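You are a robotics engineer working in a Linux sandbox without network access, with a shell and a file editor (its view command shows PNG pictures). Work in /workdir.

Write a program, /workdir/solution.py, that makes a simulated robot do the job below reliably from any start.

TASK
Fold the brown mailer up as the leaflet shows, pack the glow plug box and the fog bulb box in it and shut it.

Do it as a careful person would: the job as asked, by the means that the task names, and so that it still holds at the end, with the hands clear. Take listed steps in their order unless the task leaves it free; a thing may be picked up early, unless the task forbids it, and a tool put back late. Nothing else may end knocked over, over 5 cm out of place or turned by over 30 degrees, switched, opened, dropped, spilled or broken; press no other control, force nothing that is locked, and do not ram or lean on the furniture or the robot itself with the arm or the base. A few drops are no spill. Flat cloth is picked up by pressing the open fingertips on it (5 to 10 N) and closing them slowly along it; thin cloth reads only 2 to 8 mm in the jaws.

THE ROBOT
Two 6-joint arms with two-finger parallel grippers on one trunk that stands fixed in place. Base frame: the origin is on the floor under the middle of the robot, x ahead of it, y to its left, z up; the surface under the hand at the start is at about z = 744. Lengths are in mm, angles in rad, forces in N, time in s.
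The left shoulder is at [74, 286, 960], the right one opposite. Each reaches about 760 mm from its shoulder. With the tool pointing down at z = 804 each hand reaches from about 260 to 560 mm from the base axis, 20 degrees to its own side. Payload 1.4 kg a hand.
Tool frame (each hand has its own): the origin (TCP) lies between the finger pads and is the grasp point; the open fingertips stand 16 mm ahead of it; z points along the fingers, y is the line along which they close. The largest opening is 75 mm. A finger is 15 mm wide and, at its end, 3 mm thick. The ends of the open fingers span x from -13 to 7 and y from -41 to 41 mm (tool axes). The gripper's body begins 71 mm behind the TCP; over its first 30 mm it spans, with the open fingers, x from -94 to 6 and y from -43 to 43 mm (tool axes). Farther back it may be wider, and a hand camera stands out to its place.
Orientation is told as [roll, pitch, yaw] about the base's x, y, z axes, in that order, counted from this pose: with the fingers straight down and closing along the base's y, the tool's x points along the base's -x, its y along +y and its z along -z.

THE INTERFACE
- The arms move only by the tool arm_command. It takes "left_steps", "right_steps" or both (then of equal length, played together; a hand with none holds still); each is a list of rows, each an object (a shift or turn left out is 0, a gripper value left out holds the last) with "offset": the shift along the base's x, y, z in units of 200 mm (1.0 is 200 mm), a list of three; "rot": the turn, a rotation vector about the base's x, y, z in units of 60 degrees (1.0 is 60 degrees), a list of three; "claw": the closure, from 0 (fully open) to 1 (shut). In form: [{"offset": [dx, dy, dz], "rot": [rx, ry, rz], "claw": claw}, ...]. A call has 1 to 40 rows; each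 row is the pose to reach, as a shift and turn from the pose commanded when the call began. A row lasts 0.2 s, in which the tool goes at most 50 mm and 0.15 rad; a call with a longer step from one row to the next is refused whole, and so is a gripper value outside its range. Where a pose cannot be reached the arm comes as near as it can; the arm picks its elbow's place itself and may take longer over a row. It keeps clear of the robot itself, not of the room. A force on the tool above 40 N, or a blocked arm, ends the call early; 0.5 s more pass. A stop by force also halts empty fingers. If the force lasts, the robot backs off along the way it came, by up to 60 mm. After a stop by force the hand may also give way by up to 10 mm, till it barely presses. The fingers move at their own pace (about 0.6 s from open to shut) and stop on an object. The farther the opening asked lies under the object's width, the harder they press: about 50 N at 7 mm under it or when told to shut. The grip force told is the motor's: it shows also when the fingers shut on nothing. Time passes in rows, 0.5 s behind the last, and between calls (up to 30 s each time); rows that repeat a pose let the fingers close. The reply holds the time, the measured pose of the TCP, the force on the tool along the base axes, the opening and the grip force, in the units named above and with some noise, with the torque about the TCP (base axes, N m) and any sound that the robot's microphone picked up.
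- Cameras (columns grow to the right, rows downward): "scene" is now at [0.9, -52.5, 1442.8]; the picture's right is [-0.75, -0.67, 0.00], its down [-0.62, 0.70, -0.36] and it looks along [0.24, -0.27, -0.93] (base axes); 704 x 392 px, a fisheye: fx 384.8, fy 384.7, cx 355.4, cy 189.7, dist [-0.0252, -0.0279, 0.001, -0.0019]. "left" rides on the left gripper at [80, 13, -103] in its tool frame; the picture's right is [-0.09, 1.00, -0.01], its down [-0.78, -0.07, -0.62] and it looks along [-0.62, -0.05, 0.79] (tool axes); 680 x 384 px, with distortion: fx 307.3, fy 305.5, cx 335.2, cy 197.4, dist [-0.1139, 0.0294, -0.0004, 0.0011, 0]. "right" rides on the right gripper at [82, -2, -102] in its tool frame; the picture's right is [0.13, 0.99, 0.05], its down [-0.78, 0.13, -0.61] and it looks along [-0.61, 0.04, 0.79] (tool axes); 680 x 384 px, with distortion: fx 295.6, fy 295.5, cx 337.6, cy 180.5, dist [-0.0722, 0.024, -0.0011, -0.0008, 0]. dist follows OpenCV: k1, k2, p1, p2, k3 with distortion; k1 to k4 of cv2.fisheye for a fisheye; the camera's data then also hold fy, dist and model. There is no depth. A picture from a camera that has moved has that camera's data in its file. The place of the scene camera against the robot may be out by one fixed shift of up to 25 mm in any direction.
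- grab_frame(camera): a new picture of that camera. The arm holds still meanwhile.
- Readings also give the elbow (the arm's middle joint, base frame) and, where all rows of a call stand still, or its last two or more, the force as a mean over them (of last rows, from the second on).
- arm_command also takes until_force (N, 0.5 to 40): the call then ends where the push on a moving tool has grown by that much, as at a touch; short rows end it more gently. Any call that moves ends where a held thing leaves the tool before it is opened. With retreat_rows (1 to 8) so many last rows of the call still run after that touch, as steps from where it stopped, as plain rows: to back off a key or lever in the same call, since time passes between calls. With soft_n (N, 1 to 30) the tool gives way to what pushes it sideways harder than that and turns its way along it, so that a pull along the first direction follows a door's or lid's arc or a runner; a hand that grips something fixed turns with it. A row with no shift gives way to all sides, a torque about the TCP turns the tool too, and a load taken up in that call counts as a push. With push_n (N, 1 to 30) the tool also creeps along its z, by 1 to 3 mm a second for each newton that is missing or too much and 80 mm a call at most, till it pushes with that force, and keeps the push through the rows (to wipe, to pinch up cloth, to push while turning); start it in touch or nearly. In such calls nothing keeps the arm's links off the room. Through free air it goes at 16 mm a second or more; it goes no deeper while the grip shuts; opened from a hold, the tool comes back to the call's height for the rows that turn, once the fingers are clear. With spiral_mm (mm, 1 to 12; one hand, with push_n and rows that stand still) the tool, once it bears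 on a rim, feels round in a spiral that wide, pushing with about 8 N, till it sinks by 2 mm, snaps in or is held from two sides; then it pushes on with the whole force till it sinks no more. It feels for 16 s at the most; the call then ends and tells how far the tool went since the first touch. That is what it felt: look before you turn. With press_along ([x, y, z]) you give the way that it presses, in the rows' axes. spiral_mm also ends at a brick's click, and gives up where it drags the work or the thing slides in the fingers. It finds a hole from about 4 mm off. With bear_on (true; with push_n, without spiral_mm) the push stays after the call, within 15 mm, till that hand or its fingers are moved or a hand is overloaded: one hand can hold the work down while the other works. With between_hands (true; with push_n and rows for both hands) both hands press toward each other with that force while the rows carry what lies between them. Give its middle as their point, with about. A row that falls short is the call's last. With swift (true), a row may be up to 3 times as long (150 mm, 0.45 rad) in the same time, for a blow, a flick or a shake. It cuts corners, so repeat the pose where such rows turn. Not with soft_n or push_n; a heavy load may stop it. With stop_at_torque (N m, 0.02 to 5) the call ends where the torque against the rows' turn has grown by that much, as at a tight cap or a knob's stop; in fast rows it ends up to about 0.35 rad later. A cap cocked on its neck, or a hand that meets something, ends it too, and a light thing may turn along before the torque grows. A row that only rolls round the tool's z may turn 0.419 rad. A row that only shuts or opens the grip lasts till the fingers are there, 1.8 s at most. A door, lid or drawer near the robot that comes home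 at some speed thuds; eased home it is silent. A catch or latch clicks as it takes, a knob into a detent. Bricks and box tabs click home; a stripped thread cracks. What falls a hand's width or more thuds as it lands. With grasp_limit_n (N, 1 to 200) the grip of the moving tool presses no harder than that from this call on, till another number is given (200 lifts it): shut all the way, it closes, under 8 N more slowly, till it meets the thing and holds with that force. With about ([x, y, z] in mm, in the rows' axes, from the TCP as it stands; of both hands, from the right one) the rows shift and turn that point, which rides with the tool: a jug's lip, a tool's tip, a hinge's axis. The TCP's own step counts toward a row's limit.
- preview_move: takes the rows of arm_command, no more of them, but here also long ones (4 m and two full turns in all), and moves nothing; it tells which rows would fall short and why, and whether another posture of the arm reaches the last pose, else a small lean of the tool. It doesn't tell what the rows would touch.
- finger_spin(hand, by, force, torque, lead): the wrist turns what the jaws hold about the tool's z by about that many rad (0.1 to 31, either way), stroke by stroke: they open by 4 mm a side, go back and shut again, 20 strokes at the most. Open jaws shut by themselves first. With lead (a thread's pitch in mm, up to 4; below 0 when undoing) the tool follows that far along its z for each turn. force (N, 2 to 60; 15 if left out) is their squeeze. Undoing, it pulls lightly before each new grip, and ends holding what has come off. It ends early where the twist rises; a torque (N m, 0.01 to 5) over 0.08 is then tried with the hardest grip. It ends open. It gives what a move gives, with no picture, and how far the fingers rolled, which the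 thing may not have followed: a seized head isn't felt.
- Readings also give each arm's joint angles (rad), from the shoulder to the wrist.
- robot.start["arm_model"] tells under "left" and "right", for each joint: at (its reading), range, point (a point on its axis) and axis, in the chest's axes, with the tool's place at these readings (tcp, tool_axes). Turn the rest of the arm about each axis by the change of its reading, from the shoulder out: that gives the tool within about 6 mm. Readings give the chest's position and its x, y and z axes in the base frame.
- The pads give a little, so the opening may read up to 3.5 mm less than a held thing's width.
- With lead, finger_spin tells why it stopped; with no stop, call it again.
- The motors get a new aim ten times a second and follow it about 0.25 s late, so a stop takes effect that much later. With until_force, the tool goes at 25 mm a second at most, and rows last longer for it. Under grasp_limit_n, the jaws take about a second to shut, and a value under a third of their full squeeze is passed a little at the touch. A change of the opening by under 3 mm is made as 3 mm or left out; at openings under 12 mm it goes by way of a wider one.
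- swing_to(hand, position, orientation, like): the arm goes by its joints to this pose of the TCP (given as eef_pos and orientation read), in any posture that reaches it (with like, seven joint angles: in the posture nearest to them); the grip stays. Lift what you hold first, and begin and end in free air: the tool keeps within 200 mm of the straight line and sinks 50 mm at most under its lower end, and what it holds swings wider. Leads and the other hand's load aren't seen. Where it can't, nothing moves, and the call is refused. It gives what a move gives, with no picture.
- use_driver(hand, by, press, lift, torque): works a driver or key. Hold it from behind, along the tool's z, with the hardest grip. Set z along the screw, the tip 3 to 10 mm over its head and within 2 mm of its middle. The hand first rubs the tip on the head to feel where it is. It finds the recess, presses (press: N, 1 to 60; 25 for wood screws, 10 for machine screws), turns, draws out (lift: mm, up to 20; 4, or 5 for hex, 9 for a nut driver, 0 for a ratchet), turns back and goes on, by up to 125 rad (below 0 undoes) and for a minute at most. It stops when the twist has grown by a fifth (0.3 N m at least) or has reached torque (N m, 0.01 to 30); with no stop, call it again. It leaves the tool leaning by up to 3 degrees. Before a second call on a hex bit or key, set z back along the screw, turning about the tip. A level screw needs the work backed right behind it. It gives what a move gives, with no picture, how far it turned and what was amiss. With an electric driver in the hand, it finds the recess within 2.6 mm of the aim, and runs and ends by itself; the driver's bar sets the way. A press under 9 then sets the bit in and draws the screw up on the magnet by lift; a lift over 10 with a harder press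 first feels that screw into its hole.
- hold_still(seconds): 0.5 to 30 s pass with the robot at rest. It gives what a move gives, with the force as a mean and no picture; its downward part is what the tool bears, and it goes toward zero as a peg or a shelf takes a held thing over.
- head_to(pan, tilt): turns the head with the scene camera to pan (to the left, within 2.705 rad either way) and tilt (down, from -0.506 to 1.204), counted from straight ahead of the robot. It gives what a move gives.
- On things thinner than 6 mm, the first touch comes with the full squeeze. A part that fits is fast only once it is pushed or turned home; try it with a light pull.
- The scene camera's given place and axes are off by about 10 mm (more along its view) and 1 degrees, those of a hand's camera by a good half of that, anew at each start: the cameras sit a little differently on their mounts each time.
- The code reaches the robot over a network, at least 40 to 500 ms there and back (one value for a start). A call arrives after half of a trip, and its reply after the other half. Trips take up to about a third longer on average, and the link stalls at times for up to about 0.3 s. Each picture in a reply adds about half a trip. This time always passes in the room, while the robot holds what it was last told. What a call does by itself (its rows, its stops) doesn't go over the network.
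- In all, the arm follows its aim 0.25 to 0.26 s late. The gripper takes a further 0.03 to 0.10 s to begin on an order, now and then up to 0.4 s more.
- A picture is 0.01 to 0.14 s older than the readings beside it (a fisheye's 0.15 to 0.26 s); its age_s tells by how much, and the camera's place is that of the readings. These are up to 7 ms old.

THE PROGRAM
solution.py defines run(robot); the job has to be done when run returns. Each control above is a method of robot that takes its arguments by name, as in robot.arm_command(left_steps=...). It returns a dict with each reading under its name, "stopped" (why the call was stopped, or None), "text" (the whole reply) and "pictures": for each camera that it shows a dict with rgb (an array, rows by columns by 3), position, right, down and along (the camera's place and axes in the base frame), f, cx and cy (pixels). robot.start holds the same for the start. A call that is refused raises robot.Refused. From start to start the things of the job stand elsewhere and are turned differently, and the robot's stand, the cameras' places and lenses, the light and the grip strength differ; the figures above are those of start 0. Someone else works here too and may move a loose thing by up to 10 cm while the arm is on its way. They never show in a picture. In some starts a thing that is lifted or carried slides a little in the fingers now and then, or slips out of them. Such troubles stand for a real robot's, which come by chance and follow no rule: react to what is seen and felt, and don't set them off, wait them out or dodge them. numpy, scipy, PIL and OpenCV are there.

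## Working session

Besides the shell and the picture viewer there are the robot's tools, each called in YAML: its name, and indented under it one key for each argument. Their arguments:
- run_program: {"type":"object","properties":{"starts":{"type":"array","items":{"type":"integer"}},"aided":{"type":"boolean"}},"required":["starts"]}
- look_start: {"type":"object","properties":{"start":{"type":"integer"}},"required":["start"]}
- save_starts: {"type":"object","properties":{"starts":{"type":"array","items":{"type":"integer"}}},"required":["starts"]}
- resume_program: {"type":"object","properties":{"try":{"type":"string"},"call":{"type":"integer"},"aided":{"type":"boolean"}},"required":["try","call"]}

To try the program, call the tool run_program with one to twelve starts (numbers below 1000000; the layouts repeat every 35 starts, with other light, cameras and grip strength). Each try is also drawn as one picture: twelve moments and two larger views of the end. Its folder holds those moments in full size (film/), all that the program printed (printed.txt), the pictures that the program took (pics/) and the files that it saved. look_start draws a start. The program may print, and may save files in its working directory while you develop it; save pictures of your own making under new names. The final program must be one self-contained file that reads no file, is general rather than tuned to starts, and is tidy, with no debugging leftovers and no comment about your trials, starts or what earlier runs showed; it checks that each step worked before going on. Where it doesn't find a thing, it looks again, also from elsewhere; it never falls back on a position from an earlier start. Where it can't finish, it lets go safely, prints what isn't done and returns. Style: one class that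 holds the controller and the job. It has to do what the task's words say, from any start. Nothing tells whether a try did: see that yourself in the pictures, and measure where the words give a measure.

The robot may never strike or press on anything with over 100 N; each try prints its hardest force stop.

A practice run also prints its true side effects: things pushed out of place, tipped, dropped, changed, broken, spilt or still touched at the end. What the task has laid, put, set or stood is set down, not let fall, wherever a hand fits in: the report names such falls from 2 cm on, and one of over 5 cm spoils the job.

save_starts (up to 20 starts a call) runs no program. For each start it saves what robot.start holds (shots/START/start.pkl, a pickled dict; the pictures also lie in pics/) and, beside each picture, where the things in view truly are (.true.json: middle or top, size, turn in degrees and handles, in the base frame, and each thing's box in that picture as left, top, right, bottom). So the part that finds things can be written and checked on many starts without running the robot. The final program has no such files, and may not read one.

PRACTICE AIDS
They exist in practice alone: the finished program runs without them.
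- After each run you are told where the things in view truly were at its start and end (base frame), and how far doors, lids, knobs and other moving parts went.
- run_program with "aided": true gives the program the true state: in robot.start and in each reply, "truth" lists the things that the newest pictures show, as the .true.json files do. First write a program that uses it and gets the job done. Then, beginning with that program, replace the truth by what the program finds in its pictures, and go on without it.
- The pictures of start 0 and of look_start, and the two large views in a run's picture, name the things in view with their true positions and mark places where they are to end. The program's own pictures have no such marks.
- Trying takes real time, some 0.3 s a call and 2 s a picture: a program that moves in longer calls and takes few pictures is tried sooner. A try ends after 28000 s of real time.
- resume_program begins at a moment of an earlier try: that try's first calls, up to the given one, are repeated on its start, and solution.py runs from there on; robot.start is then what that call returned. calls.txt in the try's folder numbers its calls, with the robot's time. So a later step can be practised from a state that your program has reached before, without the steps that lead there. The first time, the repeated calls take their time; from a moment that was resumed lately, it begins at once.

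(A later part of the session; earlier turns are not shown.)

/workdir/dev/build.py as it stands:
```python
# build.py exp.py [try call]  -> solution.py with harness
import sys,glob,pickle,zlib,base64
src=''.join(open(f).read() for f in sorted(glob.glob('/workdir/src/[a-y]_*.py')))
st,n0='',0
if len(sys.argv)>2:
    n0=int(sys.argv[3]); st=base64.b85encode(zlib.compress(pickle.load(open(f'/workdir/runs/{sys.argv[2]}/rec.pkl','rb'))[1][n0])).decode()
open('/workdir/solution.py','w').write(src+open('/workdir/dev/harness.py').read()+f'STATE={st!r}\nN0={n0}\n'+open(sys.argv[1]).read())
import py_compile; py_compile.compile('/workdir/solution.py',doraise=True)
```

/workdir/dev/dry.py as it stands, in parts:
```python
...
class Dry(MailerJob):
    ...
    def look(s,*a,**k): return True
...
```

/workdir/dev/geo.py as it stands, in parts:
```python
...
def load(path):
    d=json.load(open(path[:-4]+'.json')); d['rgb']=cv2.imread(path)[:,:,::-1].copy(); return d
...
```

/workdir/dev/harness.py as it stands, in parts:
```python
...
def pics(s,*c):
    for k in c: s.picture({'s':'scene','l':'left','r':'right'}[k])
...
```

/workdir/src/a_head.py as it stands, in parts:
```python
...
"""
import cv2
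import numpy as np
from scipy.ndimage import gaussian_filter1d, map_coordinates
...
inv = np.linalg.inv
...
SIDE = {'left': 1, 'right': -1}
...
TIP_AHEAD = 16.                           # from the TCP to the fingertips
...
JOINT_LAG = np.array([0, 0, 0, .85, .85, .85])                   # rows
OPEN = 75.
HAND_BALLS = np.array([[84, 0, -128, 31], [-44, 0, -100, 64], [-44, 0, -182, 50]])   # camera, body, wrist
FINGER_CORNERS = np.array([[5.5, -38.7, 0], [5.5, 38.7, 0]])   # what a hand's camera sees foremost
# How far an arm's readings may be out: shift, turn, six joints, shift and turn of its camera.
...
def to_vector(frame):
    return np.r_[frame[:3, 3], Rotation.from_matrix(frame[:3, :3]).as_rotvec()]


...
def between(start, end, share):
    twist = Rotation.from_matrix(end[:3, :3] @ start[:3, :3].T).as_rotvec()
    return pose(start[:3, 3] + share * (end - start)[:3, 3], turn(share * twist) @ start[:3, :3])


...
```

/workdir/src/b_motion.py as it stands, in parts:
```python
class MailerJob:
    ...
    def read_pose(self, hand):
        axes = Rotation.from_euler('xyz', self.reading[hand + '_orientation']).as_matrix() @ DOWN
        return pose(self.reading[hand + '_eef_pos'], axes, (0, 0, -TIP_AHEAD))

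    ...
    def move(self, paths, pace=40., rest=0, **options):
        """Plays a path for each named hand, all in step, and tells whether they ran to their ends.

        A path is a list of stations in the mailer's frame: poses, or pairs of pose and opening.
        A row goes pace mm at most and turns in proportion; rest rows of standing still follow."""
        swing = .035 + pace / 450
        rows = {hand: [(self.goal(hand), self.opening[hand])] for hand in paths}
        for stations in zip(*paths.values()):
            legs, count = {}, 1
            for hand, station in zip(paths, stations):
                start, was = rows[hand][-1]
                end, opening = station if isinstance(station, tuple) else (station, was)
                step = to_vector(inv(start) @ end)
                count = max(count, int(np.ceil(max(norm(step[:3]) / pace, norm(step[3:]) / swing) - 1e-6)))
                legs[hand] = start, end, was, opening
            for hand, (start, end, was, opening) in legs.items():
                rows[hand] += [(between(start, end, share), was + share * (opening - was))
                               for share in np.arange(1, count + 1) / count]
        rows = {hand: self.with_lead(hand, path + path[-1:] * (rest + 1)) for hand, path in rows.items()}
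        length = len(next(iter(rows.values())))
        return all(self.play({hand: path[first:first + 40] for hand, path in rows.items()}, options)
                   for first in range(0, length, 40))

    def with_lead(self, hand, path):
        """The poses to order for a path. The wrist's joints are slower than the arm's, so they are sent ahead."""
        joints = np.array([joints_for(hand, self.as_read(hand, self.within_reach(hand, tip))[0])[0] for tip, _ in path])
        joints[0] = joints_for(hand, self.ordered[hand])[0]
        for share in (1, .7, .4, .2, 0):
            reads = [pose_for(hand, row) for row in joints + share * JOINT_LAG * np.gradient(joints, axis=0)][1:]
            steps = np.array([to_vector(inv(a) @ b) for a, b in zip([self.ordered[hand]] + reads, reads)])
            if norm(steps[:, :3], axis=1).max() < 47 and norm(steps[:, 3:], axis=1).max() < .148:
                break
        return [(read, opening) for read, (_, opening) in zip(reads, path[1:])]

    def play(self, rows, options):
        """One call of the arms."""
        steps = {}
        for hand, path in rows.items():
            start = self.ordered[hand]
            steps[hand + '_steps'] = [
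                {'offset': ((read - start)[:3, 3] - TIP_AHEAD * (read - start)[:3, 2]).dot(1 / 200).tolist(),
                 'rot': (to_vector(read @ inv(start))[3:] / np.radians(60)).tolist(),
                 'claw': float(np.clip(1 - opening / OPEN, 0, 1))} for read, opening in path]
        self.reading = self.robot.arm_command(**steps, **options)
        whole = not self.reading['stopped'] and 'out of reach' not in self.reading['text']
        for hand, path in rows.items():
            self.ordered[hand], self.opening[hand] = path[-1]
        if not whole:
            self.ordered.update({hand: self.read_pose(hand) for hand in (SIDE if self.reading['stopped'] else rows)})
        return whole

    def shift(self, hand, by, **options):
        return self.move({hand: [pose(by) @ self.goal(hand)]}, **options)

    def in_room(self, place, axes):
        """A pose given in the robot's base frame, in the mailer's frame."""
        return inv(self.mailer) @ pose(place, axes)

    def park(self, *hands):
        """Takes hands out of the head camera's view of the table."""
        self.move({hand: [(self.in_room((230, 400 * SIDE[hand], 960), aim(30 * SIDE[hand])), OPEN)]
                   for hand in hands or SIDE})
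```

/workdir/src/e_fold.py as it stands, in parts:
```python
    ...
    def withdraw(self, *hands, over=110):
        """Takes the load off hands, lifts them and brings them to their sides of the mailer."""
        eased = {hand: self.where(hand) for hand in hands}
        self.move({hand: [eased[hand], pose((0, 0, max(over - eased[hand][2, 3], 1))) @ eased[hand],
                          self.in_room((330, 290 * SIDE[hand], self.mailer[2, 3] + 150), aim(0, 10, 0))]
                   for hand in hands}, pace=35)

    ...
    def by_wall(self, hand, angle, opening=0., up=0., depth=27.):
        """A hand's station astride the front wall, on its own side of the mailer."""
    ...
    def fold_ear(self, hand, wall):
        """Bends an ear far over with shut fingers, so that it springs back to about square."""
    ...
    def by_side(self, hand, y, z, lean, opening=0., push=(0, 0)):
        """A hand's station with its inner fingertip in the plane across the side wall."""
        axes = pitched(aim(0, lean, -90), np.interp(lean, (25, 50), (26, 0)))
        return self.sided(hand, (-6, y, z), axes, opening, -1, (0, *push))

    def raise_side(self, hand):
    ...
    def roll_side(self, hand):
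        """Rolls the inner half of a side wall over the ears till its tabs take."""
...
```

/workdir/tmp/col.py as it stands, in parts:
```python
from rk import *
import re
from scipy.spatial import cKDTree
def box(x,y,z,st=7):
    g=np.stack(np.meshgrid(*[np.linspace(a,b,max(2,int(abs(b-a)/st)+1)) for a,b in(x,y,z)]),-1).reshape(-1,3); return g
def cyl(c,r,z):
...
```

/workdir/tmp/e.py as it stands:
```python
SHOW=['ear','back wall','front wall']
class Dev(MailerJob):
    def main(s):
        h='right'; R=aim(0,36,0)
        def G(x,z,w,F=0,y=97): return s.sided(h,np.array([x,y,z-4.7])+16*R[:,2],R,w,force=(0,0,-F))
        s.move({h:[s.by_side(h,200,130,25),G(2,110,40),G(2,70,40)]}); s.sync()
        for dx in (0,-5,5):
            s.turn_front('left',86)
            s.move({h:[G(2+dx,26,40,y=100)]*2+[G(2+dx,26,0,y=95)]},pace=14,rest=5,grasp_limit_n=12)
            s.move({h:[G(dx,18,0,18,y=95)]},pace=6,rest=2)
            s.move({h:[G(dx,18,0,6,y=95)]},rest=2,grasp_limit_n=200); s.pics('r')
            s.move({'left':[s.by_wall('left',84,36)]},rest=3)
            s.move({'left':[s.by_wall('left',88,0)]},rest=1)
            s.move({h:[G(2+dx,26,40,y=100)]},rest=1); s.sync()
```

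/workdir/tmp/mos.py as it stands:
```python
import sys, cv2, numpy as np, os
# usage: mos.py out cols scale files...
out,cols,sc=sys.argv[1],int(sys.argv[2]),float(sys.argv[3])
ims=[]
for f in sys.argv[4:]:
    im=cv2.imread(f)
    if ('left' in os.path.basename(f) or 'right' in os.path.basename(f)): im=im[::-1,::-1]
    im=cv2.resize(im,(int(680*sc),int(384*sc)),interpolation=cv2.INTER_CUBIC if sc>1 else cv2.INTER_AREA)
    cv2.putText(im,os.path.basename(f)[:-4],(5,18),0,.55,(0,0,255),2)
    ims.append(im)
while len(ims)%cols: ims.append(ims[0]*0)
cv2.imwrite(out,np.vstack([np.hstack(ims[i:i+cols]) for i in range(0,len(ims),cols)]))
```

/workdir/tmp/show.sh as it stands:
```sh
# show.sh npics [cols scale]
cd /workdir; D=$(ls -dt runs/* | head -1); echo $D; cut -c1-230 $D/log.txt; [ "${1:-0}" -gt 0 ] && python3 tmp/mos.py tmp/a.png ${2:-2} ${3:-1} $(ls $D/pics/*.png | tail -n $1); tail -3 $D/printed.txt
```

```bash
cd /workdir && cat src/c_calib.py dev/harness.py dev/dry.py; cp tmp/e.py tmp/e051.py; cut -c1-220 runs/051_start10/log.txt; tail -20 runs/051_start10/calls.txt | cut -c1-150
```

```text
    # -------------------------------------------------------------- the flat blank as a yardstick
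    def picture(self, camera):
        return self.robot.grab_frame(camera=camera)['pictures'][camera]

    def top_view(self, picture, image, cell, height):
        """An image of the head camera laid out on a level plane: rows along x from 0, columns along y from -800."""
        x, y = np.mgrid[0:1000:cell, -800:800:cell]
        return sample(image, project(picture, self.scene_camera, np.stack([x, y, 0 * x + height], -1)))

    def search_blank(self, picture):
        """The flat blank's rough pose in a picture of the head camera, or None."""
        cell, half, height = 5, 60, self.mailer[2, 3]
        warmth, light = (self.top_view(picture, image, cell, height) for image in warmth_and_light(picture))
        middle = np.s_[60:140, 80:240]
        warmth = warmth - np.nanpercentile(warmth[middle], 35)
        card = np.float32((warmth > .15) & (warmth < .8) & (light > np.nanpercentile(light[middle], 45)))
        card, best = np.pad(card, half), (.6, None)
        for yaw in range(0, 360, 3):
            shape = np.zeros((2 * half + 1, 2 * half + 1), np.float32)
            for *_, outline in PANELS.values():
                corners = outline @ flat_pose(0, 0, 0, yaw)[:2, :2].T / cell + half
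                cv2.fillPoly(shape, [np.int32(np.round(16 * corners[:, ::-1]))], 1, shift=4)
            scores = cv2.matchTemplate(card, 2 * shape - cv2.dilate(shape, np.ones((9, 9))), cv2.TM_CCORR)
            row, column = np.unravel_index(scores.argmax(), scores.shape)
            if scores.max() / shape.sum() > best[0]:
                best = scores.max() / shape.sum(), flat_pose(row * cell, column * cell - 800, height, yaw)
        return best[1]

    def find_blank(self):
        """Turns the head till it has the flat blank in view."""
        self.park()
        for pan, tilt in ((0, 1.03), (.3, 1.03), (-.3, 1.03), (0, .8)):
            self.reading = self.robot.head_to(pan=pan, tilt=tilt)
            picture = self.picture('scene')
            self.scene_camera = stated_camera(picture)
            found = self.search_blank(picture)
            if found is not None:
                self.mailer = found
                return
        raise Failure('the flat mailer is nowhere to be seen')

    def calibrate(self):
        """Looks at the blank from many sides and works out the errors of both arms and all cameras."""
        views = [((330, 130, 130), 0, 0, 0), ((340, 130, 70), 10, 28, 10), ((430, 170, 100), -10, 25, -70),
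                 ((400, 200, 60), -10, 45, -80), ((480, 170, 100), -70, 22, -45), ((420, 160, 110), -120, 8, -110),
                 ((390, 230, 80), -90, 20, -90), ((340, 160, 80), -50, 0, 0)]
        middle = carry(self.mailer, (50, 0, 0))
        shift = np.array([np.clip(middle[0] - 450, -70, 20), np.clip(middle[1], -70, 70), middle[2]])
        shots = {hand: [] for hand in SIDE}
        for place, yaw, tilt, toward in views:
            self.move({hand: [self.in_room(shift + np.multiply(place, (1, sign, 1)), aim(sign * yaw, tilt, sign * toward))]
                       for hand, sign in SIDE.items()}, rest=1)
            for hand in SIDE:
                shots[hand].append(self.picture(hand))
        sights, tips = {}, {}
        for hand, pictures in shots.items():
            fits = [register_on_blank(picture, inv(self.mailer) @ stated_camera(picture)) for picture in pictures]
            sights[hand] = [(stated_camera(picture) @ inv(self.mount[hand]), camera)
                            for picture, (camera, agreeing) in zip(pictures, fits) if agreeing > 80]
            brightest = np.float32(np.max([picture['rgb'][..., 0] for picture in pictures], 0))
            tips[hand] = [find_fingertip(brightest, near)
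                          for near in project(pictures[0], self.mount[hand], FINGER_CORNERS)]
        if min(map(len, sights.values())) < 5:
            return False

        def unpack(x):
            return self.mailer @ flat_pose(*x[:4]), dict(zip(SIDE, x[4:].reshape(2, -1) * ARM_DOUBT))

        def misses(x):
            mailer, errors = unpack(x)
            result = []
            for hand, error in errors.items():
                mount = self.mount[hand] @ from_vector(error[12:])
                result += list((project(shots[hand][0], mount, FINGER_CORNERS) - tips[hand]).ravel() / .4)
                for read, camera in sights[hand]:
                    miss = to_vector(mount @ inv(mailer @ camera) @ self.corrected(hand, read, error))
                    result += list(miss / [.7, .7, .7, .003, .003, .003])
            return np.r_[x[4:], result]

        fit = least_squares(misses, np.zeros(4 + 2 * len(ARM_DOUBT)), loss='soft_l1', f_scale=2.5, max_nfev=25)
        self.mailer, self.arm_error = unpack(fit.x)
        camera, agreeing = self.overview()
        self.scene_camera = self.mailer @ camera
        return agreeing > 200 and np.percentile(abs(fit.fun), 90) < 3

    def overview(self):
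        self.park()
        return register_on_blank(self.picture('scene'), inv(self.mailer) @ self.scene_camera, 25)


# ======================= development harness =======================
import pickle, base64, zlib, copy, traceback, time
np.set_printoptions(precision=1,suppress=True,linewidth=220)
SHORT={'front wall':'F','back wall':'B','lid':'L','tuck flap':'T'}
class Spy:
    def __init__(s,robot):
        s.r=robot; s.start=robot.start; s.Refused=robot.Refused; s.n=N0; s.f=open('log.txt','w'); s.T={}; s.rec=[]; s.states={}; s.job=None; s.fresh=[]; s.take(robot.start)
    def log(s,*a): print(*a,file=s.f,flush=True)
    def take(s,r):
        s.fresh=[]
        for t in r.get('truth',[]) or []:
            k=t['name'].replace('brown mailer','').strip() or 'M'; s.T[k]=t; s.fresh.append(k)
    def ang(s):
        o=''
        if 'M' in s.fresh:
            m=s.T['M']; d=carry(inv(s.job.mailer),m['centre'])-[0,0,1.5]; o='M(%.0f %.0f %.0f|%.0f/%d) '%(*d,(m['yaw']+90-yaw_of(s.job.mailer)+90)%180-90,m['tilt'])
        return o+' '.join(SHORT.get(k,''.join(w[0] for w in k.split()))+'=%.0f'%s.T[k]['now'] for k in sorted(s.fresh) if abs(s.T[k].get('now',0))>1.5 and (SHOW is None or any(w in k for w in SHOW)))
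    def save(s):
        if s.job is not None: s.states[s.n]=pickle.dumps({k:v for k,v in s.job.__dict__.items() if k not in('robot','reading')})
    def __getattr__(s,name):
        fn=getattr(s.r,name)
        def call(**kw):
            s.save(); r=fn(**kw); s.n+=1; s.take(r); j=s.job
            s.rec.append(dict({k:v for k,v in r.items() if k!='pictures'},n=s.n,call=name,cam=kw.get('camera')))
            if name=='arm_command':
                j.reading=r; o=[]
                for h in SIDE:
                    if h+'_steps' in kw:
                        st=kw[h+'_steps'][-1]; a=j.ordered[h]; R=turn(np.array(st['rot'])*np.radians(60))@a[:3,:3]
                        g=inv(j.mailer)@j.corrected(h,pose(a[:3,3]-16*a[:3,2]+200*np.array(st['offset']),R,(0,0,-16)),j.arm_error[h])
                        o.append('%s(%.0f %.0f %.0f) e(%.1f %.1f %.1f) F(%.0f %.0f %.0f) w%.0f'%(h[0],*g[:3,3],*(j.where(h)-g)[:3,3],*r[h+'_wrist_force'],r[h+'_gripper_width']))
                ex=[l[:150] for l in r['text'].split('\n') if not l.startswith(('left_','right_','chest','head','time_s','left joints','right joints','taken','stops so far'))]
                s.log(s.n,*o,s.ang(),*(['!!']+ex if ex else []))
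            return r
        return call
def run(robot):
    spy=Spy(robot)
    if STATE:
        j=Dev.__new__(Dev); j.__dict__.update(pickle.loads(zlib.decompress(base64.b85decode(STATE)))); j.robot=spy; j.reading=robot.start
    else: j=Dev(spy)
    spy.job=j
    global log; log=spy.log
    try: j.main()
    except Exception: spy.log(traceback.format_exc()[-900:])
    finally:
        spy.save(); spy.log('t=',j.reading.get('time_s')); pickle.dump((spy.rec,spy.states),open('rec.pkl','wb'))
SHOW=None
def true_mailer(s):
    T=s.robot.T; piv={'front wall':-56.5,'back wall':56.5,'left outer wall':98j,'right outer wall':-98j}
    a=[complex(*T['M']['centre'][:2])]; b=[0]; th=[]
    for k in piv:
        if k in s.robot.fresh: a.append(complex(*T[k]['pivot'][:2])); b.append(piv[k]); th.append(complex(*T[k]['axis'][:2])*1j/piv[k]*abs(piv[k]))
    a=np.array(a);b=np.array(b); t=np.angle(((a-a.mean())*np.conj(b-b.mean())).sum()/1e4+np.mean(th)); c=a.mean()-b.mean()*np.exp(1j*t)
    return flat_pose(c.real,c.imag,0,np.degrees(t))
def sync(s):
    if not hasattr(s,'t2w'): s.t2w=s.mailer@inv(true_mailer(s))
    s.mailer=s.t2w@true_mailer(s)
def pics(s,*c):
    for k in c: s.picture({'s':'scene','l':'left','r':'right'}[k])
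MailerJob.sync=sync; MailerJob.pics=pics

LONG={k:{'front':'front wall','back':'back wall','flap':'tuck flap'}.get(k,k.replace('outer','outer wall').replace('inner','inner wall').replace('top','wall top').replace('wing','lid wing')) for k in PANELS}
def true_look(s,*a,**k):
    s.picture('scene'); s.sync()
    for k,v in LONG.items():
        if v in s.robot.fresh: s.folds[k]=s.robot.T[v]['now']
    return True
if not hasattr(MailerJob,'look'): MailerJob.look=true_look
# offline check: python3 dev/dry.py X yaw "folds-dict" "stmt; stmt"
import sys,glob; sys.path[:0]=['/workdir/dev']
exec(''.join(open(f).read() for f in sorted(glob.glob('/workdir/src/[a-y]_*.py'))))
from scipy.spatial import cKDTree
import traceback
def box(x,y,z,st=7): return np.stack(np.meshgrid(*[np.linspace(a,b,max(2,int(abs(b-a)/st)+1)) for a,b in(x,y,z)]),-1).reshape(-1,3)
def cyl(c,r,z): return np.array([[c[0]+r*cos(a),c[1]+r*sin(a),k] for a in range(0,360,20) for k in np.arange(z[0],z[1],7)])
def parts(w,C={}):
    w=int(w/4)*4
    if w not in C:
        f=[]
        for z in np.arange(0,88,5):
            x0=np.interp(z,[0,20,40,60,75,82],[-10,-18,-32,-52,-75,-94]); t=np.interp(z,[0,20,40,60,80],[2.5,9,18,27,37])
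            for sg in(1,-1): f.append(box((x0,7),(sg*w/2,sg*(w/2+t)),(-z,-z)))
        f=np.vstack(f)
        C[w]=dict(finger=f[f[:,2]<-44],body=box((-94,6),(-43,43),(-87,-117)),wrist=cyl((-44,0),30,(-215,-117)),cam=np.vstack([box((68,100),(-22,22),(-112,-145)),box((0,70),(-8,8),(-130,-150))]))
    return C[w]
J5=box((-25,90),(-30,30),(-28,100),10)
def world(h,T,w):
    d={k:carry(T,v) for k,v in parts(w).items()}; q=joints_for(h,T)[0]; W=T[:3,3]-T[:3,:3]@WRIST_TO_TIP
    d['j5']=carry(pose(W,turn([0,0,q[0]])@turn([0,q[1]+q[2]+q[3]-np.pi,0])),J5); return d
PP={}
for k,(_,_,_,o) in PANELS.items():
    g=box((o[:,0].min(),o[:,0].max()),(o[:,1].min(),o[:,1].max()),(1.5,1.5),5)[::2]; PP[k]=g[[cv2.pointPolygonTest(o.astype('f'),tuple(p[:2]),False)>=0 for p in g]]
class Dry(MailerJob):
    def __init__(s,X,yaw,folds):
        s.mailer=flat_pose(X,0,748,yaw); s.folds=dict(folds); s.arm_error={h:np.zeros(18) for h in SIDE}; s.opening={h:OPEN for h in SIDE}
        s.ordered={h:pose((230,400*g,960),aim(30*g)) for h,g in SIDE.items()}; s.calls=[]
    def read_pose(s,h): return s.ordered[h]
    def station(s,h,p,a,o=0.,f=0,force=None): return MailerJob.station(s,h,p,a,o,f,force if FF else None)
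    def look(s,*a,**k): return True
    pics=look
    def play(s,rows,options):
        fr=[f for f in traceback.extract_stack() if f.name not in('play','move','<genexpr>','shift')][-1]
        n=len(next(iter(rows.values()))); full={h:rows.get(h,[(s.ordered[h],s.opening[h])]*n) for h in SIDE}
        s.calls.append((fr.name,list(rows),full,dict(s.folds),s.mailer))
        for h,p in rows.items(): s.ordered[h],s.opening[h]=p[-1]
        s.reading={'text':'click','stopped':None,**{h+'_gripper_width':max(s.opening[h],2.) for h in SIDE}}
        return True
    def report(s):
        for i,(name,hands,rows,f0,M) in enumerate(s.calls):
            f1=s.calls[i+1][3] if i+1<len(s.calls) else s.folds; n=len(rows['left']); bad={}
            def note(key,v,lim,k):
                if v<lim and v<bad.get(key,(99,))[0]: bad[key]=(v,k)
            for k in sorted({*range(0,n,2),n-1}):
                for h in hands: note(h[0]+' room',100*joints_for(h,rows[h][k][0])[1],5,k)
                if FF: continue
                W={h:world(h,*rows[h][k]) for h in SIDE}; u=(k+1)/n
                P=panel_poses({p:(1-u)*f0.get(p,0)+u*f1.get(p,0) for p in PANELS}); names=[p for p in PP for _ in PP[p]]
                tree=cKDTree(np.vstack([carry(M@P[p],PP[p]) for p in PP]))
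                note('hands',cKDTree(np.vstack(list(W['left'].values()))).query(np.vstack(list(W['right'].values())),distance_upper_bound=40)[0].min(),28,k)
                for h in SIDE:
                    for part,pts in W[h].items():
                        d,j=tree.query(pts,distance_upper_bound=15)
                        if d.min()<15 and (part,names[j[d.argmin()]])!=('finger','front'): note(f'{h[0]}.{part}~{names[j[d.argmin()]]}',d.min(),10,k)
                        note(f'{h[0]}.{part}~beam',norm(np.maximum(0,np.maximum(pts-[156,360,920],[-100,-360,860]-pts)),axis=1).min(),30,k)
                        note(f'{h[0]}.{part}~table',pts[:,2].min()-748,12,k)
            if bad: print('FF'*FF,i,name,'; '.join(f'{k} {v:.0f}@{r}/{n}' for k,(v,r) in bad.items()))
if __name__=='__main__':
  for X in map(float,sys.argv[1].split(',')):
    print('X',X)
    for FF in (0,1):
        s=Dry(X,float(sys.argv[2]),eval(sys.argv[3])); exec(sys.argv[4]); s.report()
174 r(10 -97 56) e(-2.1 0.4 2.1) F(0 0 1) w40 M(-8 -2 3|-1/1) B=80 F=88 lbe=78 lfe=46 rbe=83 rfe=84
175 l(-58 61 27) e(-1.5 -0.5 1.6) F(0 0 6) w2 M(-8 -3 2|-0/0) B=79 F=86 lbe=78 lfe=46 rbe=83 rfe=84
176 r(10 -95 12) e(1.7 0.2 1.8) F(-2 -2 1) w10 M(-8 -3 2|-0/0) B=79 F=86 lbe=78 lfe=46 rbe=86 rfe=86
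177 r(-36 -109 -23) e(39.2 12.0 24.7) F(-3 -2 25) w3 M(-8 -3 2|-0/0) B=87 F=86 lbe=78 lfe=46 rbe=90 rfe=90
178 r(-6 -100 -6) e(13.7 4.1 11.9) F(-3 -2 16) w2 M(-8 -3 2|-0/0) B=87 F=86 lbe=78 lfe=46 rbe=90 rfe=90
180 l(-59 61 27) e(-0.3 1.3 -0.2) F(1 1 -2) w36 M(-8 -3 2|-0/0) B=87 F=86 lbe=78 lfe=46 rbe=90 rfe=90
181 l(-57 61 27) e(0.4 2.5 1.9) F(-4 1 0) w2 M(-7 -3 3|-0/0) B=87 F=86 lbe=78 lfe=46 rbe=90 rfe=90
182 r(10 -100 12) e(0.5 -2.5 -1.1) F(2 1 -1) w40 M(-5 -2 3|-0/1) B=80 F=86 lbe=78 lfe=46 rbe=83 rfe=84
183 l(-58 61 27) e(-0.5 0.8 1.4) F(0 -1 4) w2 M(-7 -4 3|-0/0) B=79 F=86 lbe=78 lfe=46 rbe=83 rfe=84
184 r(5 -95 12) e(1.0 -1.0 0.8) F(0 -1 0) w10 M(-7 -4 3|-0/0) B=79 F=86 lbe=78 lfe=46 rbe=85 rfe=85
185 r(-41 -109 -23) e(39.2 12.0 24.9) F(-3 -2 25) w3 M(-8 -2 2|-0/0) B=84 F=87 lbe=78 lfe=46 rbe=90 rfe=90
186 r(-11 -100 -6) e(14.7 4.3 11.6) F(-3 -1 14) w2 M(-8 -2 2|-0/0) B=84 F=87 lbe=78 lfe=46 rbe=90 rfe=90
188 l(-59 61 27) e(-1.0 1.1 -0.6) F(0 -1 -2) w36 M(-8 -2 2|-0/0) B=84 F=87 lbe=78 lfe=46 rbe=90 rfe=90
189 l(-57 61 27) e(1.0 2.9 1.1) F(-3 2 0) w2 M(-7 -2 3|-0/0) B=84 F=87 lbe=78 lfe=46 rbe=90 rfe=90
190 r(5 -100 12) e(-0.1 -2.4 -1.2) F(0 1 -0) w40 M(-4 -4 4|-0/1) B=80 F=85 lbe=78 lfe=46 rbe=83 rfe=84
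191 l(-58 61 27) e(0.5 1.1 0.3) F(-0 -1 0) w2 M(-6 -3 2|0/0) B=79 F=86 lbe=78 lfe=46 rbe=83 rfe=84
192 r(15 -95 12) e(3.3 -0.6 3.1) F(0 -2 0) w13 M(-6 -3 2|0/0) B=79 F=86 lbe=78 lfe=46 rbe=83 rfe=84
193 r(-32 -109 -24) e(40.4 11.7 25.8) F(-4 -2 24) w3 M(-6 -3 2|0/0) B=89 F=86 lbe=78 lfe=46 rbe=89 rfe=89
194 r(-1 -99 -6) e(14.9 4.1 12.2) F(-3 -1 15) w2 M(-6 -3 2|0/0) B=89 F=86 lbe=78 lfe=46 rbe=90 rfe=89
196 l(-59 61 27) e(-3.1 2.1 -1.6) F(2 -2 -2) w36 M(-6 -3 2|0/0) B=89 F=60 lbe=78 lfe=46 rbe=90 rfe=88
197 l(-57 61 27) e(0.6 2.7 1.3) F(-3 2 1) w2 M(-6 -3 3|0/0) B=89 F=87 lbe=78 lfe=46 rbe=90 rfe=90
198 r(15 -100 12) e(1.2 -1.7 -0.2) F(1 1 -1) w40 M(-5 -3 3|0/1) B=80 F=86 lbe=78 lfe=46 rbe=83 rfe=84
t= 475.6
179 443.3 s grab_frame
180 445.1 s arm_command
181 446.4 s arm_command
182 447.8 s arm_command
183 449.5 s arm_command
184 452.1 s arm_command
185 455.4 s arm_command
186 456.9 s arm_command
187 457.1 s grab_frame
188 458.9 s arm_command
189 460.3 s arm_command
190 461.6 s arm_command
191 463.3 s arm_command
192 465.8 s arm_command
193 469.3 s arm_command
194 471.0 s arm_command
195 471.2 s grab_frame
196 473.0 s arm_command
197 474.4 s arm_command
198 475.6 s arm_command
```

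```bash
cd /workdir && python3 - <<'E'
import pickle,glob,re
seen={}
for f in sorted(glob.glob('runs/*/rec.pkl')):
    try: r=pickle.load(open(f,'rb'))
    except Exception as e: continue
    r=r[0] if isinstance(r,tuple) else r
    for c in r:
        if not isinstance(c,dict) or 'text' not in c: continue
        ex=[l for l in c['text'].split('\n') if not l.startswith(('left_','right_','chest','head','time_s','left joints','right joints'))]
        for l in ex+['STOPPED:'+str(c.get('stopped'))]:
            k=re.sub(r'[-\d.]+','#',l)
            if k not in seen: seen[k]=(f[5:8],l)
for k,v in seen.items(): print(v[0],v[1][:330])
print(list(c.keys()))
E
```

```text
006 STOPPED:None
006 taken
010 left hand out of reach, approached as far as the arm can: row 13 (row 13: the arm can't take that pose from this posture; short by 10.0 mm and 0.017 rad)
010 right hand out of reach, approached as far as the arm can: row 3 (row 3: the arm would meet the other arm; short by 4.0 mm and 0.0 rad)
012 stops so far: 1, the hardest at 54 N
012 stopped in row 13 (right hand): the force on the tool passed its limit at 54 N (the readings are from after the stop); the commanded pose is now the measured one
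012 STOPPED:stopped in row 13 (right hand): the force on the tool passed its limit at 54 N (the readings are from after the stop); the commanded pose is now the measured one
018 right hand would fall short: row 38 (row 38: the arm would meet the other arm; short by 4.0 mm and 0.0 rad; another posture of the arm reaches the last pose)
018 every row is in reach
018 left hand would fall short: row 18 (row 18: the arm would meet the other arm; short by 3.0 mm and 0.0 rad; no clear posture reaches the last pose from here; it does with the tool turned by [-0.262, 0.017, 0.0] rad about the base axes)
018 left hand would fall short: row 36 (row 36: the arm would meet the other arm; short by 4.0 mm and 0.0 rad; another posture of the arm reaches the last pose)
018 right hand would fall short: row 25 (row 25: the arm would meet the other arm; short by 4.0 mm and 0.0 rad; no clear posture reaches the last pose from here; it does with the tool turned by [-0.035, -0.262, 0.0] rad about the base axes)
028 right hand out of reach, approached as far as the arm can: row 3 (row 3: joint 4 at its end (1 is at the shoulder); short by 8.0 mm and 0.122 rad)
037 the right forearm leant on something, up to 20 N
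044 left hand out of reach, approached as far as the arm can: row 8 (row 8: the arm would meet the robot's body; short by 4.0 mm and 0.052 rad)
046 stopped in row 7 (left hand): the force on the tool passed its limit at 40 N (the readings are from after the stop); the commanded pose is now the measured one
046 STOPPED:stopped in row 7 (left hand): the force on the tool passed its limit at 40 N (the readings are from after the stop); the commanded pose is now the measured one
049 stopped in row 4 (right hand): the held thing left the tool; the commanded pose is now the measured one
049 STOPPED:stopped in row 4 (right hand): the held thing left the tool; the commanded pose is now the measured one
['stopped', 'text', 'time_s', 'left_eef_pos', 'left_orientation', 'left_wrist_force', 'left_torque', 'left_gripper_width', 'left_finger_force', 'left_joint angles', 'left_elbow', 'right_eef_pos', 'right_orientation', 'right_wrist_force', 'right_torque', 'right_gripper_width', 'right_finger_force', 'right_joint angles', 'right_elbow', "right joints allow a turn about the tool's z of", 'chest position', 'chest axes', 'head pan, tilt', 'stops so far', 'truth', 'n', 'call', 'cam']
```

```bash
cd /workdir && python3 - <<'E'
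s=open('src/b_motion.py').read()
a=s.index("        rows = {hand: self.with_lead(hand, path + path[-1:]")
b=s.index("    def with_lead")
s=s[:a]+"""        return self.play({hand: self.with_lead(hand, path + path[-1:] * (rest + 1)) for hand, path in rows.items()}, options)

"""+s[b:]
a=s.index("    def play(")
b=s.index("    def shift(")
s=s[:a]+'''    def play(self, rows, options):
        """Sends rows to the arms. Card that springs out of the jaws ends a call, which is then taken up again."""
        length = len(next(iter(rows.values())))
        if length > MOST_ROWS:
            return all(self.play({hand: path[first:first + MOST_ROWS] for hand, path in rows.items()}, options)
                       for first in range(0, length, MOST_ROWS))
        meant = {hand: rows.get(hand, [(self.ordered[hand], self.opening[hand])] * length) for hand in SIDE}
        steps = {}
        for hand, path in rows.items():
            start = self.ordered[hand]
            steps[hand + '_steps'] = [
                {'offset': ((read - start)[:3, 3] - TIP_AHEAD * (read - start)[:3, 2]).dot(1 / 200).tolist(),
                 'rot': (to_vector(read @ inv(start))[3:] / np.radians(60)).tolist(),
                 'claw': float(np.clip(1 - opening / OPEN, 0, 1))} for read, opening in path]
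        self.reading = self.robot.arm_command(**steps, **options)
        stopped = self.reading['stopped'] or ''
        for hand, path in rows.items():
            self.ordered[hand], self.opening[hand] = path[-1]
        short = [hand for hand in SIDE if stopped or f'{hand} hand out of reach' in self.reading['text']]
        self.ordered.update({hand: self.read_pose(hand) for hand in short})
        if 'left the tool' not in stopped:
            return not short
        row = min(int(re.search(r'\\d+', stopped)[0]), length) - 1
        return self.play({hand: [(between(self.ordered[hand], path[row][0], share), path[row][1])
                                 for share in (1 / 3, 2 / 3)] + path[row:] for hand, path in meant.items()}, options)

'''+s[b:]
open('src/b_motion.py','w').write(s)
s=open('src/a_head.py').read()
s=s.replace("import cv2\n","import re\n\nimport cv2\n").replace("OPEN = 75.\n","OPEN = 75.\nMOST_ROWS = 40\n")
open('src/a_head.py','w').write(s)
E
cat > tmp/e.py <<'E'
SHOW=None
class Dev(MailerJob):
    def main(s):
        s.move({'left':[s.by_wall('left',86,36,up) for up in (45,70)]},pace=16)
        s.withdraw('left'); s.look()
        s.fold_ear('left','front'); s.look()
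        s.raise_side('left'); s.look()
        s.roll_side('left'); s.pics('s','l','r')
E
python3 dev/dry.py 394 6 "{'front':86,'back':87,'left front ear':46,'left back ear':78,'right front ear':90,'right back ear':90}" "R=aim(0,36,0); s.move({'right':[s.sided('right',np.array([0,95,13.3])+16*R[:,2],R)]}); s.fold_ear('left','front'); s.raise_side('left'); s.roll_side('left')"; python3 dev/build.py tmp/e.py 051_start10 180
```

```text
X 394.0
 0 <module> r.finger~right front ear 1@11/12
 1 fold_ear r.finger~right front ear 1@0/10
 2 fold_ear r.finger~right front ear 1@0/22
 3 fold_ear r.finger~right front ear 1@0/13
 4 fold_ear r.finger~right front ear 1@0/3
 5 raise_side r.finger~right front ear 1@0/9
 6 rock_mailer r.finger~right front ear 1@3/4
 7 raise_side r.finger~right front ear 1@0/7
 8 rock_mailer r.finger~right front ear 1@3/4
 9 raise_side r.finger~right front ear 1@0/18
 10 roll_side r.finger~right front ear 1@0/11
 11 roll_side r.finger~right front ear 1@0/4
 12 roll_side r.finger~right front ear 1@0/5
 13 roll_side r.finger~right front ear 1@0/4; l.finger~left top 7@2/4
 14 roll_side l.finger~left top 8@2/4; r.finger~right front ear 1@0/4
```

resume_program:
  try: "051_start10"
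  call: 180
  aided: true

```text
start 10: the program ran to its end; ended at 488 s after 26 calls; force stops 0; side effects: pk mailer is still touched; pk mailer right front ear is still touched; pk mailer right back ear is still touched; pk mailer right side is still touched; pk mailer left side is still touched; pk mailer left inner is still touched; picture: runs/052_start10/film.png
truly, at the start (base frame, mm): brown mailer middle [429.0, -73.0, 749.0], turned -90.0 degrees; glow plug box middle [341.0, -331.0, 760.0], turned 115.0 degrees; brown mailer inside top [433.0, -73.0, 751.0], turned -90.0 degrees; fog bulb box middle [407.0, 386.0, 761.0], turned -118.0 degrees; brown mailer right front ear middle [348.0, -193.0, 749.0], turned to -0.0 degrees (shut 90.0, open 0.0); brown mailer left front ear middle [347.0, 46.0, 749.0], turned to -0.0 degrees (shut 90.0, open 0.0); brown mailer right outer wall middle [430.0, -198.0, 749.0], turned to -0.0 degrees (shut 90.0, open 0.0); brown mailer right wall top middle [430.0, -228.0, 749.0], turned to 0.0 degrees (shut 90.0, open 0.0); brown mailer right inner wall middle [430.0, -258.0, 749.0], turned to 0.0 degrees (shut 90.0, open 0.0); brown mailer left inner wall middle [429.0, 111.0, 749.0], turned to 0.0 degrees (shut 90.0, open 0.0); brown mailer left wall top middle [429.0, 81.0, 749.0], turned to 0.0 degrees (shut 90.0, open 0.0); brown mailer left outer wall middle [429.0, 52.0, 749.0], turned to -0.0 degrees (shut 90.0, open 0.0); brown mailer front wall middle [347.0, -74.0, 749.0], turned to 0.0 degrees (shut 90.0, open 0.0); brown mailer right back ear middle [511.0, -193.0, 749.0], turned to 0.0 degrees (shut 90.0, open 0.0); brown mailer left back ear middle [511.0, 46.0, 749.0], turned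 to 0.0 degrees (shut 90.0, open 0.0); brown mailer back wall middle [512.0, -73.0, 749.0], turned to -0.0 degrees (shut 90.0, open 0.0)
truly, at the end (base frame, mm): brown mailer middle [426.0, 9.0, 749.0], turned -85.0 degrees; glow plug box middle [341.0, -331.0, 760.0], turned 115.0 degrees; brown mailer inside top [430.0, 10.0, 751.0], turned -85.0 degrees; fog bulb box middle [407.0, 386.0, 761.0], turned -118.0 degrees; brown mailer left wall top middle [417.0, 104.0, 802.0], turned to 97.8 degrees (shut 90.0, open 0.0); brown mailer left inner wall middle [418.0, 91.0, 777.0], turned to 60.4 degrees (shut 90.0, open 0.0); brown mailer left outer wall middle [417.0, 107.0, 776.0], turned to 90.0 degrees (shut 90.0, open 0.0); brown mailer left front ear middle [384.0, 101.0, 776.0], turned to 89.6 degrees (shut 90.0, open 0.0); brown mailer right front ear middle [401.0, -88.0, 776.0], turned to 89.8 degrees (shut 90.0, open 0.0); brown mailer right outer wall middle [437.0, -115.0, 750.0], turned to 1.0 degrees (shut 90.0, open 0.0); brown mailer right back ear middle [468.0, -82.0, 776.0], turned to 90.0 degrees (shut 90.0, open 0.0); brown mailer right wall top middle [440.0, -145.0, 750.0], turned to 0.6 degrees (shut 90.0, open 0.0); brown mailer right inner wall middle [443.0, -174.0, 751.0], turned to -0.0 degrees (shut 90.0, open 0.0); brown mailer left lid wing middle [478.0, 121.0, 858.0], turned to 0.2 degrees (shut 90.0, open 0.0); brown mailer front wall middle [368.0, 4.0, 775.0], turned to 86.1 degrees (shut 90.0, open 0.0); brown mailer right lid wing middle [497.0, -91.0, 858.0], turned to 0.0 degrees (shut 90.0, open 0.0)
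truly, parts that move: brown mailer right front ear turns from 90 (shut) to 0 (open) degrees: -0 at the start, -0 to 89.8 on the way, 89.8 at the end; brown mailer left front ear turns from 90 (shut) to 0 (open) degrees: -0 at the start, -0 to 172 on the way, 89.6 at the end; brown mailer right outer wall turns from 90 (shut) to 0 (open) degrees: -0 at the start, -0 to 6.9 on the way, 1 at the end; brown mailer right wall top turns from 90 (shut) to 0 (open) degrees: 0 at the start, 0 to 0.6 on the way, 0.6 at the end; brown mailer right inner wall turns from 90 (shut) to 0 (open) degrees: 0 at the start, 0 to 0 on the way, -0 at the end; brown mailer left inner wall turns from 90 (shut) to 0 (open) degrees: 0 at the start, 0 to 60.4 on the way, 60.4 at the end; brown mailer left wall top turns from 90 (shut) to 0 (open) degrees: 0 at the start, 0 to 98.7 on the way, 97.8 at the end; brown mailer left outer wall turns from 90 (shut) to 0 (open) degrees: -0 at the start, -0 to 90.5 on the way, 90 at the end
```

```bash
cd /workdir && sh tmp/show.sh 6 3 0.9
```

```text
runs/052_start10
181 l(-62 61 96) e(0.9 1.9 -0.1) F(2 -1 0) w36 M(-8 -3 2|-0/0) B=87 F=86 lbe=78 lfe=46 rbe=90 rfe=90
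182 l(-77 286 150) e(0.6 -0.3 -0.0) F(-1 0 -0) w36 M(-8 -3 2|-0/0) B=87 F=86 lbe=78 rbe=90 rfe=90
184 l(-74 160 68) e(-0.6 2.4 1.0) F(-0 1 1) w0 M(-8 -3 2|-0/0) B=87 F=86 lfe=46 rbe=90 rfe=90
185 l(-41 60 25) e(4.6 -0.0 2.8) F(-0 1 1) w0 M(-8 -3 2|-0/0) B=87 F=86 lbe=78 lfe=172 rbe=90 rfe=90
186 l(-29 121 25) e(1.1 0.2 1.3) F(-1 0 -1) w0 M(-8 -3 2|-0/0) F=86 lbe=78 lfe=90 rbe=90 rfe=90
187 l(-52 148 96) e(3.7 0.6 0.4) F(2 -0 0) w0 M(-8 -3 2|-0/0) B=87 F=86 lfe=90 rbe=90 rfe=90
189 l(-8 235 20) e(0.5 1.7 1.3) F(0 -0 1) w0 M(-8 -3 2|-0/0) B=87 F=86 rbe=90 rfe=90
190 r(-6 -99 -6) e(14.9 1.2 12.0) F(-4 -3 18) w2 M(-8 -4 14|-0/7) B=87 F=86 rbe=90 rfe=89 row=7
191 l(-7 188 8) e(-0.1 1.7 -2.3) F(0 0 -2) w0 M(-8 -4 14|-0/7) B=87 F=86 lbe=78 rbe=90 rfe=89 row=7
192 r(-6 -100 -6) e(14.3 4.5 11.7) F(-6 -4 16) w2 M(-7 -3 2|-0/0) F=86 lbe=78 lfe=90 liw=5 low=11 lwt=6 rbe=90 rfe=90
193 l(-7 100 94) e(0.9 5.4 -2.4) F(3 1 0) w0 M(-7 -3 2|-0/0) lbe=89 lfe=90 liw=5 low=83 lwt=6 rbe=90 rfe=90
195 l(-8 88 54) e(2.0 -2.2 3.6) F(-2 1 3) w52 M(-8 -3 2|-0/0) F=86 lbe=90 lfe=90 liw=12 low=90 rbe=90 rfe=90
197 l(-8 86 38) e(1.8 -1.8 4.1) F(-2 1 4) w45 M(-8 -3 2|-0/0) F=86 lbe=90 lfe=90 liw=12 low=90 lwt=98 rbe=90 rfe=90
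199 l(-8 88 29) e(4.3 -1.6 4.5) F(-1 2 3) w28 M(-8 -3 2|-0/0) F=86 lbe=90 lfe=90 liw=42 low=90 lwt=99 rbe=90 rfe=90
201 l(-7 94 25) e(3.3 -3.8 6.1) F(-4 6 12) w18 M(-8 -3 2|-0/0) F=86 lbe=90 lfe=90 liw=60 low=90 lwt=98 rbe=90 rfe=90
203 l(-7 95 25) e(3.4 -4.1 6.0) F(-4 6 11) w18 M(-8 -3 2|-0/0) B=87 F=86 lbe=90 lfe=90 liw=60 low=90 lwt=98 rbe=90
t= 486.8
```

View /workdir/tmp/a.png

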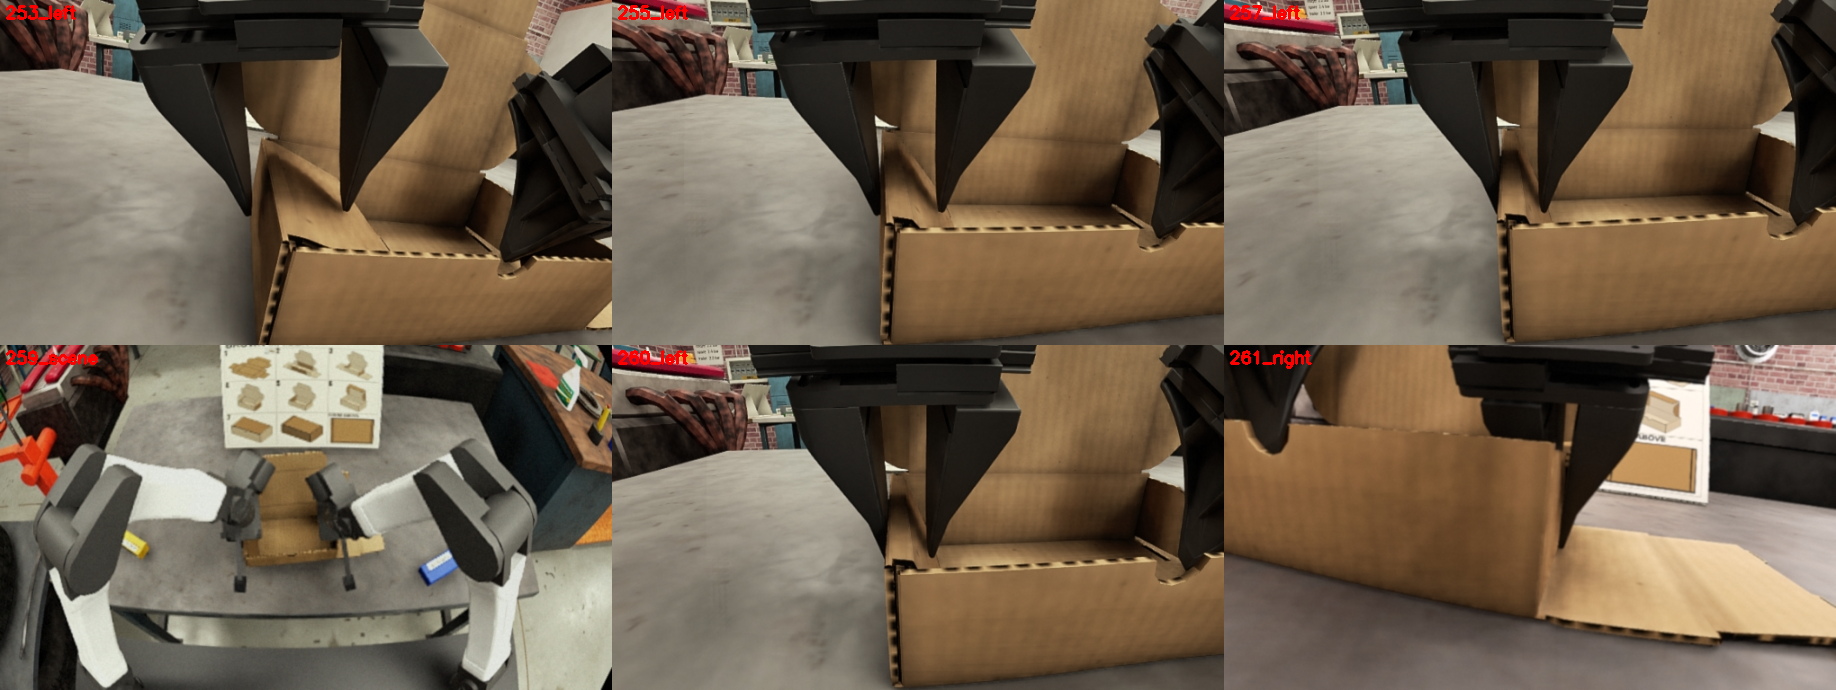

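```bash
cd /workdir && cat > tmp/e.py <<'E'
SHOW=['left','wall']
class Dev(MailerJob):
    def main(s):
        h='left'
        s.move({h:[s.by_side(h,76,26,0,25),s.by_side(h,62,12,0,39),s.by_side(h,62,6,0,39)]},pace=8); s.pics('l')
        s.move({h:[s.by_side(h,y,6,0,100-y) for y in (68,74,80,86,90)]},pace=8); s.pics('l')
        s.move({h:[s.by_side(h,95,6,0)]},rest=2); s.pics('l')
        s.move({h:[s.by_side(h,75,10,0,40)]},rest=2); s.pics('l')
E
python3 dev/build.py tmp/e.py 052_start10 203
```

```text
(no output)
```

resume_program:
  try: "052_start10"
  call: 203
  aided: true

```text
start 10: the program ran to its end; ended at 497 s after 9 calls; force stops 0; side effects: pk mailer is still touched; pk mailer right front ear is still touched; pk mailer right back ear is still touched; picture: runs/053_start10/film.png
truly, at the start (base frame, mm): brown mailer middle [429.0, -73.0, 749.0], turned -90.0 degrees; glow plug box middle [341.0, -331.0, 760.0], turned 115.0 degrees; brown mailer inside top [433.0, -73.0, 751.0], turned -90.0 degrees; fog bulb box middle [407.0, 386.0, 761.0], turned -118.0 degrees; brown mailer right front ear middle [348.0, -193.0, 749.0], turned to -0.0 degrees (shut 90.0, open 0.0); brown mailer left front ear middle [347.0, 46.0, 749.0], turned to -0.0 degrees (shut 90.0, open 0.0); brown mailer right outer wall middle [430.0, -198.0, 749.0], turned to -0.0 degrees (shut 90.0, open 0.0); brown mailer right wall top middle [430.0, -228.0, 749.0], turned to 0.0 degrees (shut 90.0, open 0.0); brown mailer right inner wall middle [430.0, -258.0, 749.0], turned to 0.0 degrees (shut 90.0, open 0.0); brown mailer left inner wall middle [429.0, 111.0, 749.0], turned to 0.0 degrees (shut 90.0, open 0.0); brown mailer left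 wall top middle [429.0, 81.0, 749.0], turned to 0.0 degrees (shut 90.0, open 0.0); brown mailer left outer wall middle [429.0, 52.0, 749.0], turned to -0.0 degrees (shut 90.0, open 0.0); brown mailer front wall middle [347.0, -74.0, 749.0], turned to 0.0 degrees (shut 90.0, open 0.0); brown mailer right back ear middle [511.0, -193.0, 749.0], turned to 0.0 degrees (shut 90.0, open 0.0); brown mailer left back ear middle [511.0, 46.0, 749.0], turned to 0.0 degrees (shut 90.0, open 0.0); brown mailer back wall middle [512.0, -73.0, 749.0], turned to -0.0 degrees (shut 90.0, open 0.0)
truly, at the end (base frame, mm): brown mailer middle [427.0, 9.0, 749.0], turned -85.0 degrees; glow plug box middle [341.0, -331.0, 760.0], turned 115.0 degrees; brown mailer inside top [431.0, 9.0, 751.0], turned -85.0 degrees; fog bulb box middle [407.0, 386.0, 761.0], turned -118.0 degrees; brown mailer left outer wall middle [417.0, 107.0, 776.0], turned to 89.8 degrees (shut 90.0, open 0.0); brown mailer left inner wall middle [418.0, 100.0, 779.0], turned to 108.9 degrees (shut 90.0, open 0.0); brown mailer left front ear middle [384.0, 100.0, 776.0], turned to 89.5 degrees (shut 90.0, open 0.0); brown mailer right front ear middle [402.0, -89.0, 776.0], turned to 89.9 degrees (shut 90.0, open 0.0); brown mailer right back ear middle [469.0, -83.0, 776.0], turned to 90.1 degrees (shut 90.0, open 0.0); brown mailer right outer wall middle [438.0, -116.0, 750.0], turned to 0.9 degrees (shut 90.0, open 0.0); brown mailer left wall top middle [418.0, 104.0, 804.0], turned to 69.5 degrees (shut 90.0, open 0.0); brown mailer right wall top middle [441.0, -145.0, 750.0], turned to 0.6 degrees (shut 90.0, open 0.0); brown mailer right inner wall middle [444.0, -175.0, 751.0], turned to -0.0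 degrees (shut 90.0, open 0.0); brown mailer front wall middle [369.0, 3.0, 775.0], turned to 86.1 degrees (shut 90.0, open 0.0); brown mailer right lid wing middle [498.0, -91.0, 858.0], turned to 0.0 degrees (shut 90.0, open 0.0); brown mailer back wall middle [484.0, 14.0, 776.0], turned to 86.6 degrees (shut 90.0, open 0.0)
truly, parts that move: brown mailer right front ear turns from 90 (shut) to 0 (open) degrees: -0 at the start, -0 to 89.9 on the way, 89.9 at the end; brown mailer left front ear turns from 90 (shut) to 0 (open) degrees: -0 at the start, -0 to 172 on the way, 89.5 at the end; brown mailer right outer wall turns from 90 (shut) to 0 (open) degrees: -0 at the start, -0 to 6.9 on the way, 0.9 at the end; brown mailer right wall top turns from 90 (shut) to 0 (open) degrees: 0 at the start, 0 to 0.6 on the way, 0.6 at the end; brown mailer right inner wall turns from 90 (shut) to 0 (open) degrees: 0 at the start, 0 to 0 on the way, -0 at the end; brown mailer left inner wall turns from 90 (shut) to 0 (open) degrees: 0 at the start, 0 to 110.1 on the way, 108.9 at the end; brown mailer left wall top turns from 90 (shut) to 0 (open) degrees: 0 at the start, 0 to 98.7 on the way, 69.5 at the end; brown mailer left outer wall turns from 90 (shut) to 0 (open) degrees: -0 at the start, -0 to 90.5 on the way, 89.8 at the end
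```

```bash
cd /workdir && sh tmp/show.sh 4 2 1
```

```text
runs/053_start10
204 l(-7 82 9) e(2.4 0.4 3.7) F(-1 2 3) w39 M(-8 -3 2|-0/0) B=87 F=86 lbe=89 lfe=89 liw=49 low=88 lwt=97
206 l(-7 95 9) e(3.7 0.7 1.4) F(1 1 0) w11 M(-8 -3 2|-0/0) F=86 lbe=90 lfe=90 liw=108 low=90 lwt=70 !! stopped in row 6 (left hand): the held thing left the tool; the commanded pose is now the measured one
207 l(-7 95 9) e(3.4 0.9 1.3) F(-1 1 0) w11 r(-7 -99 -6) e(15.2 2.9 11.3) F(-4 -2 15) w2 M(-8 -3 2|-0/0) F=86 lbe=90 lfe=90 liw=109 low=90 lwt=70
209 l(-7 95 9) e(3.4 1.2 1.3) F(-1 1 -1) w9 M(-7 -3 2|-0/0) F=86 lbe=90 lfe=90 liw=110 low=90 lwt=70
211 l(-7 95 13) e(0.4 1.9 -2.4) F(1 0 -2) w40 M(-7 -3 2|-0/0) F=86 lbe=90 lfe=90 liw=109 low=90 lwt=70
t= 496.3
```

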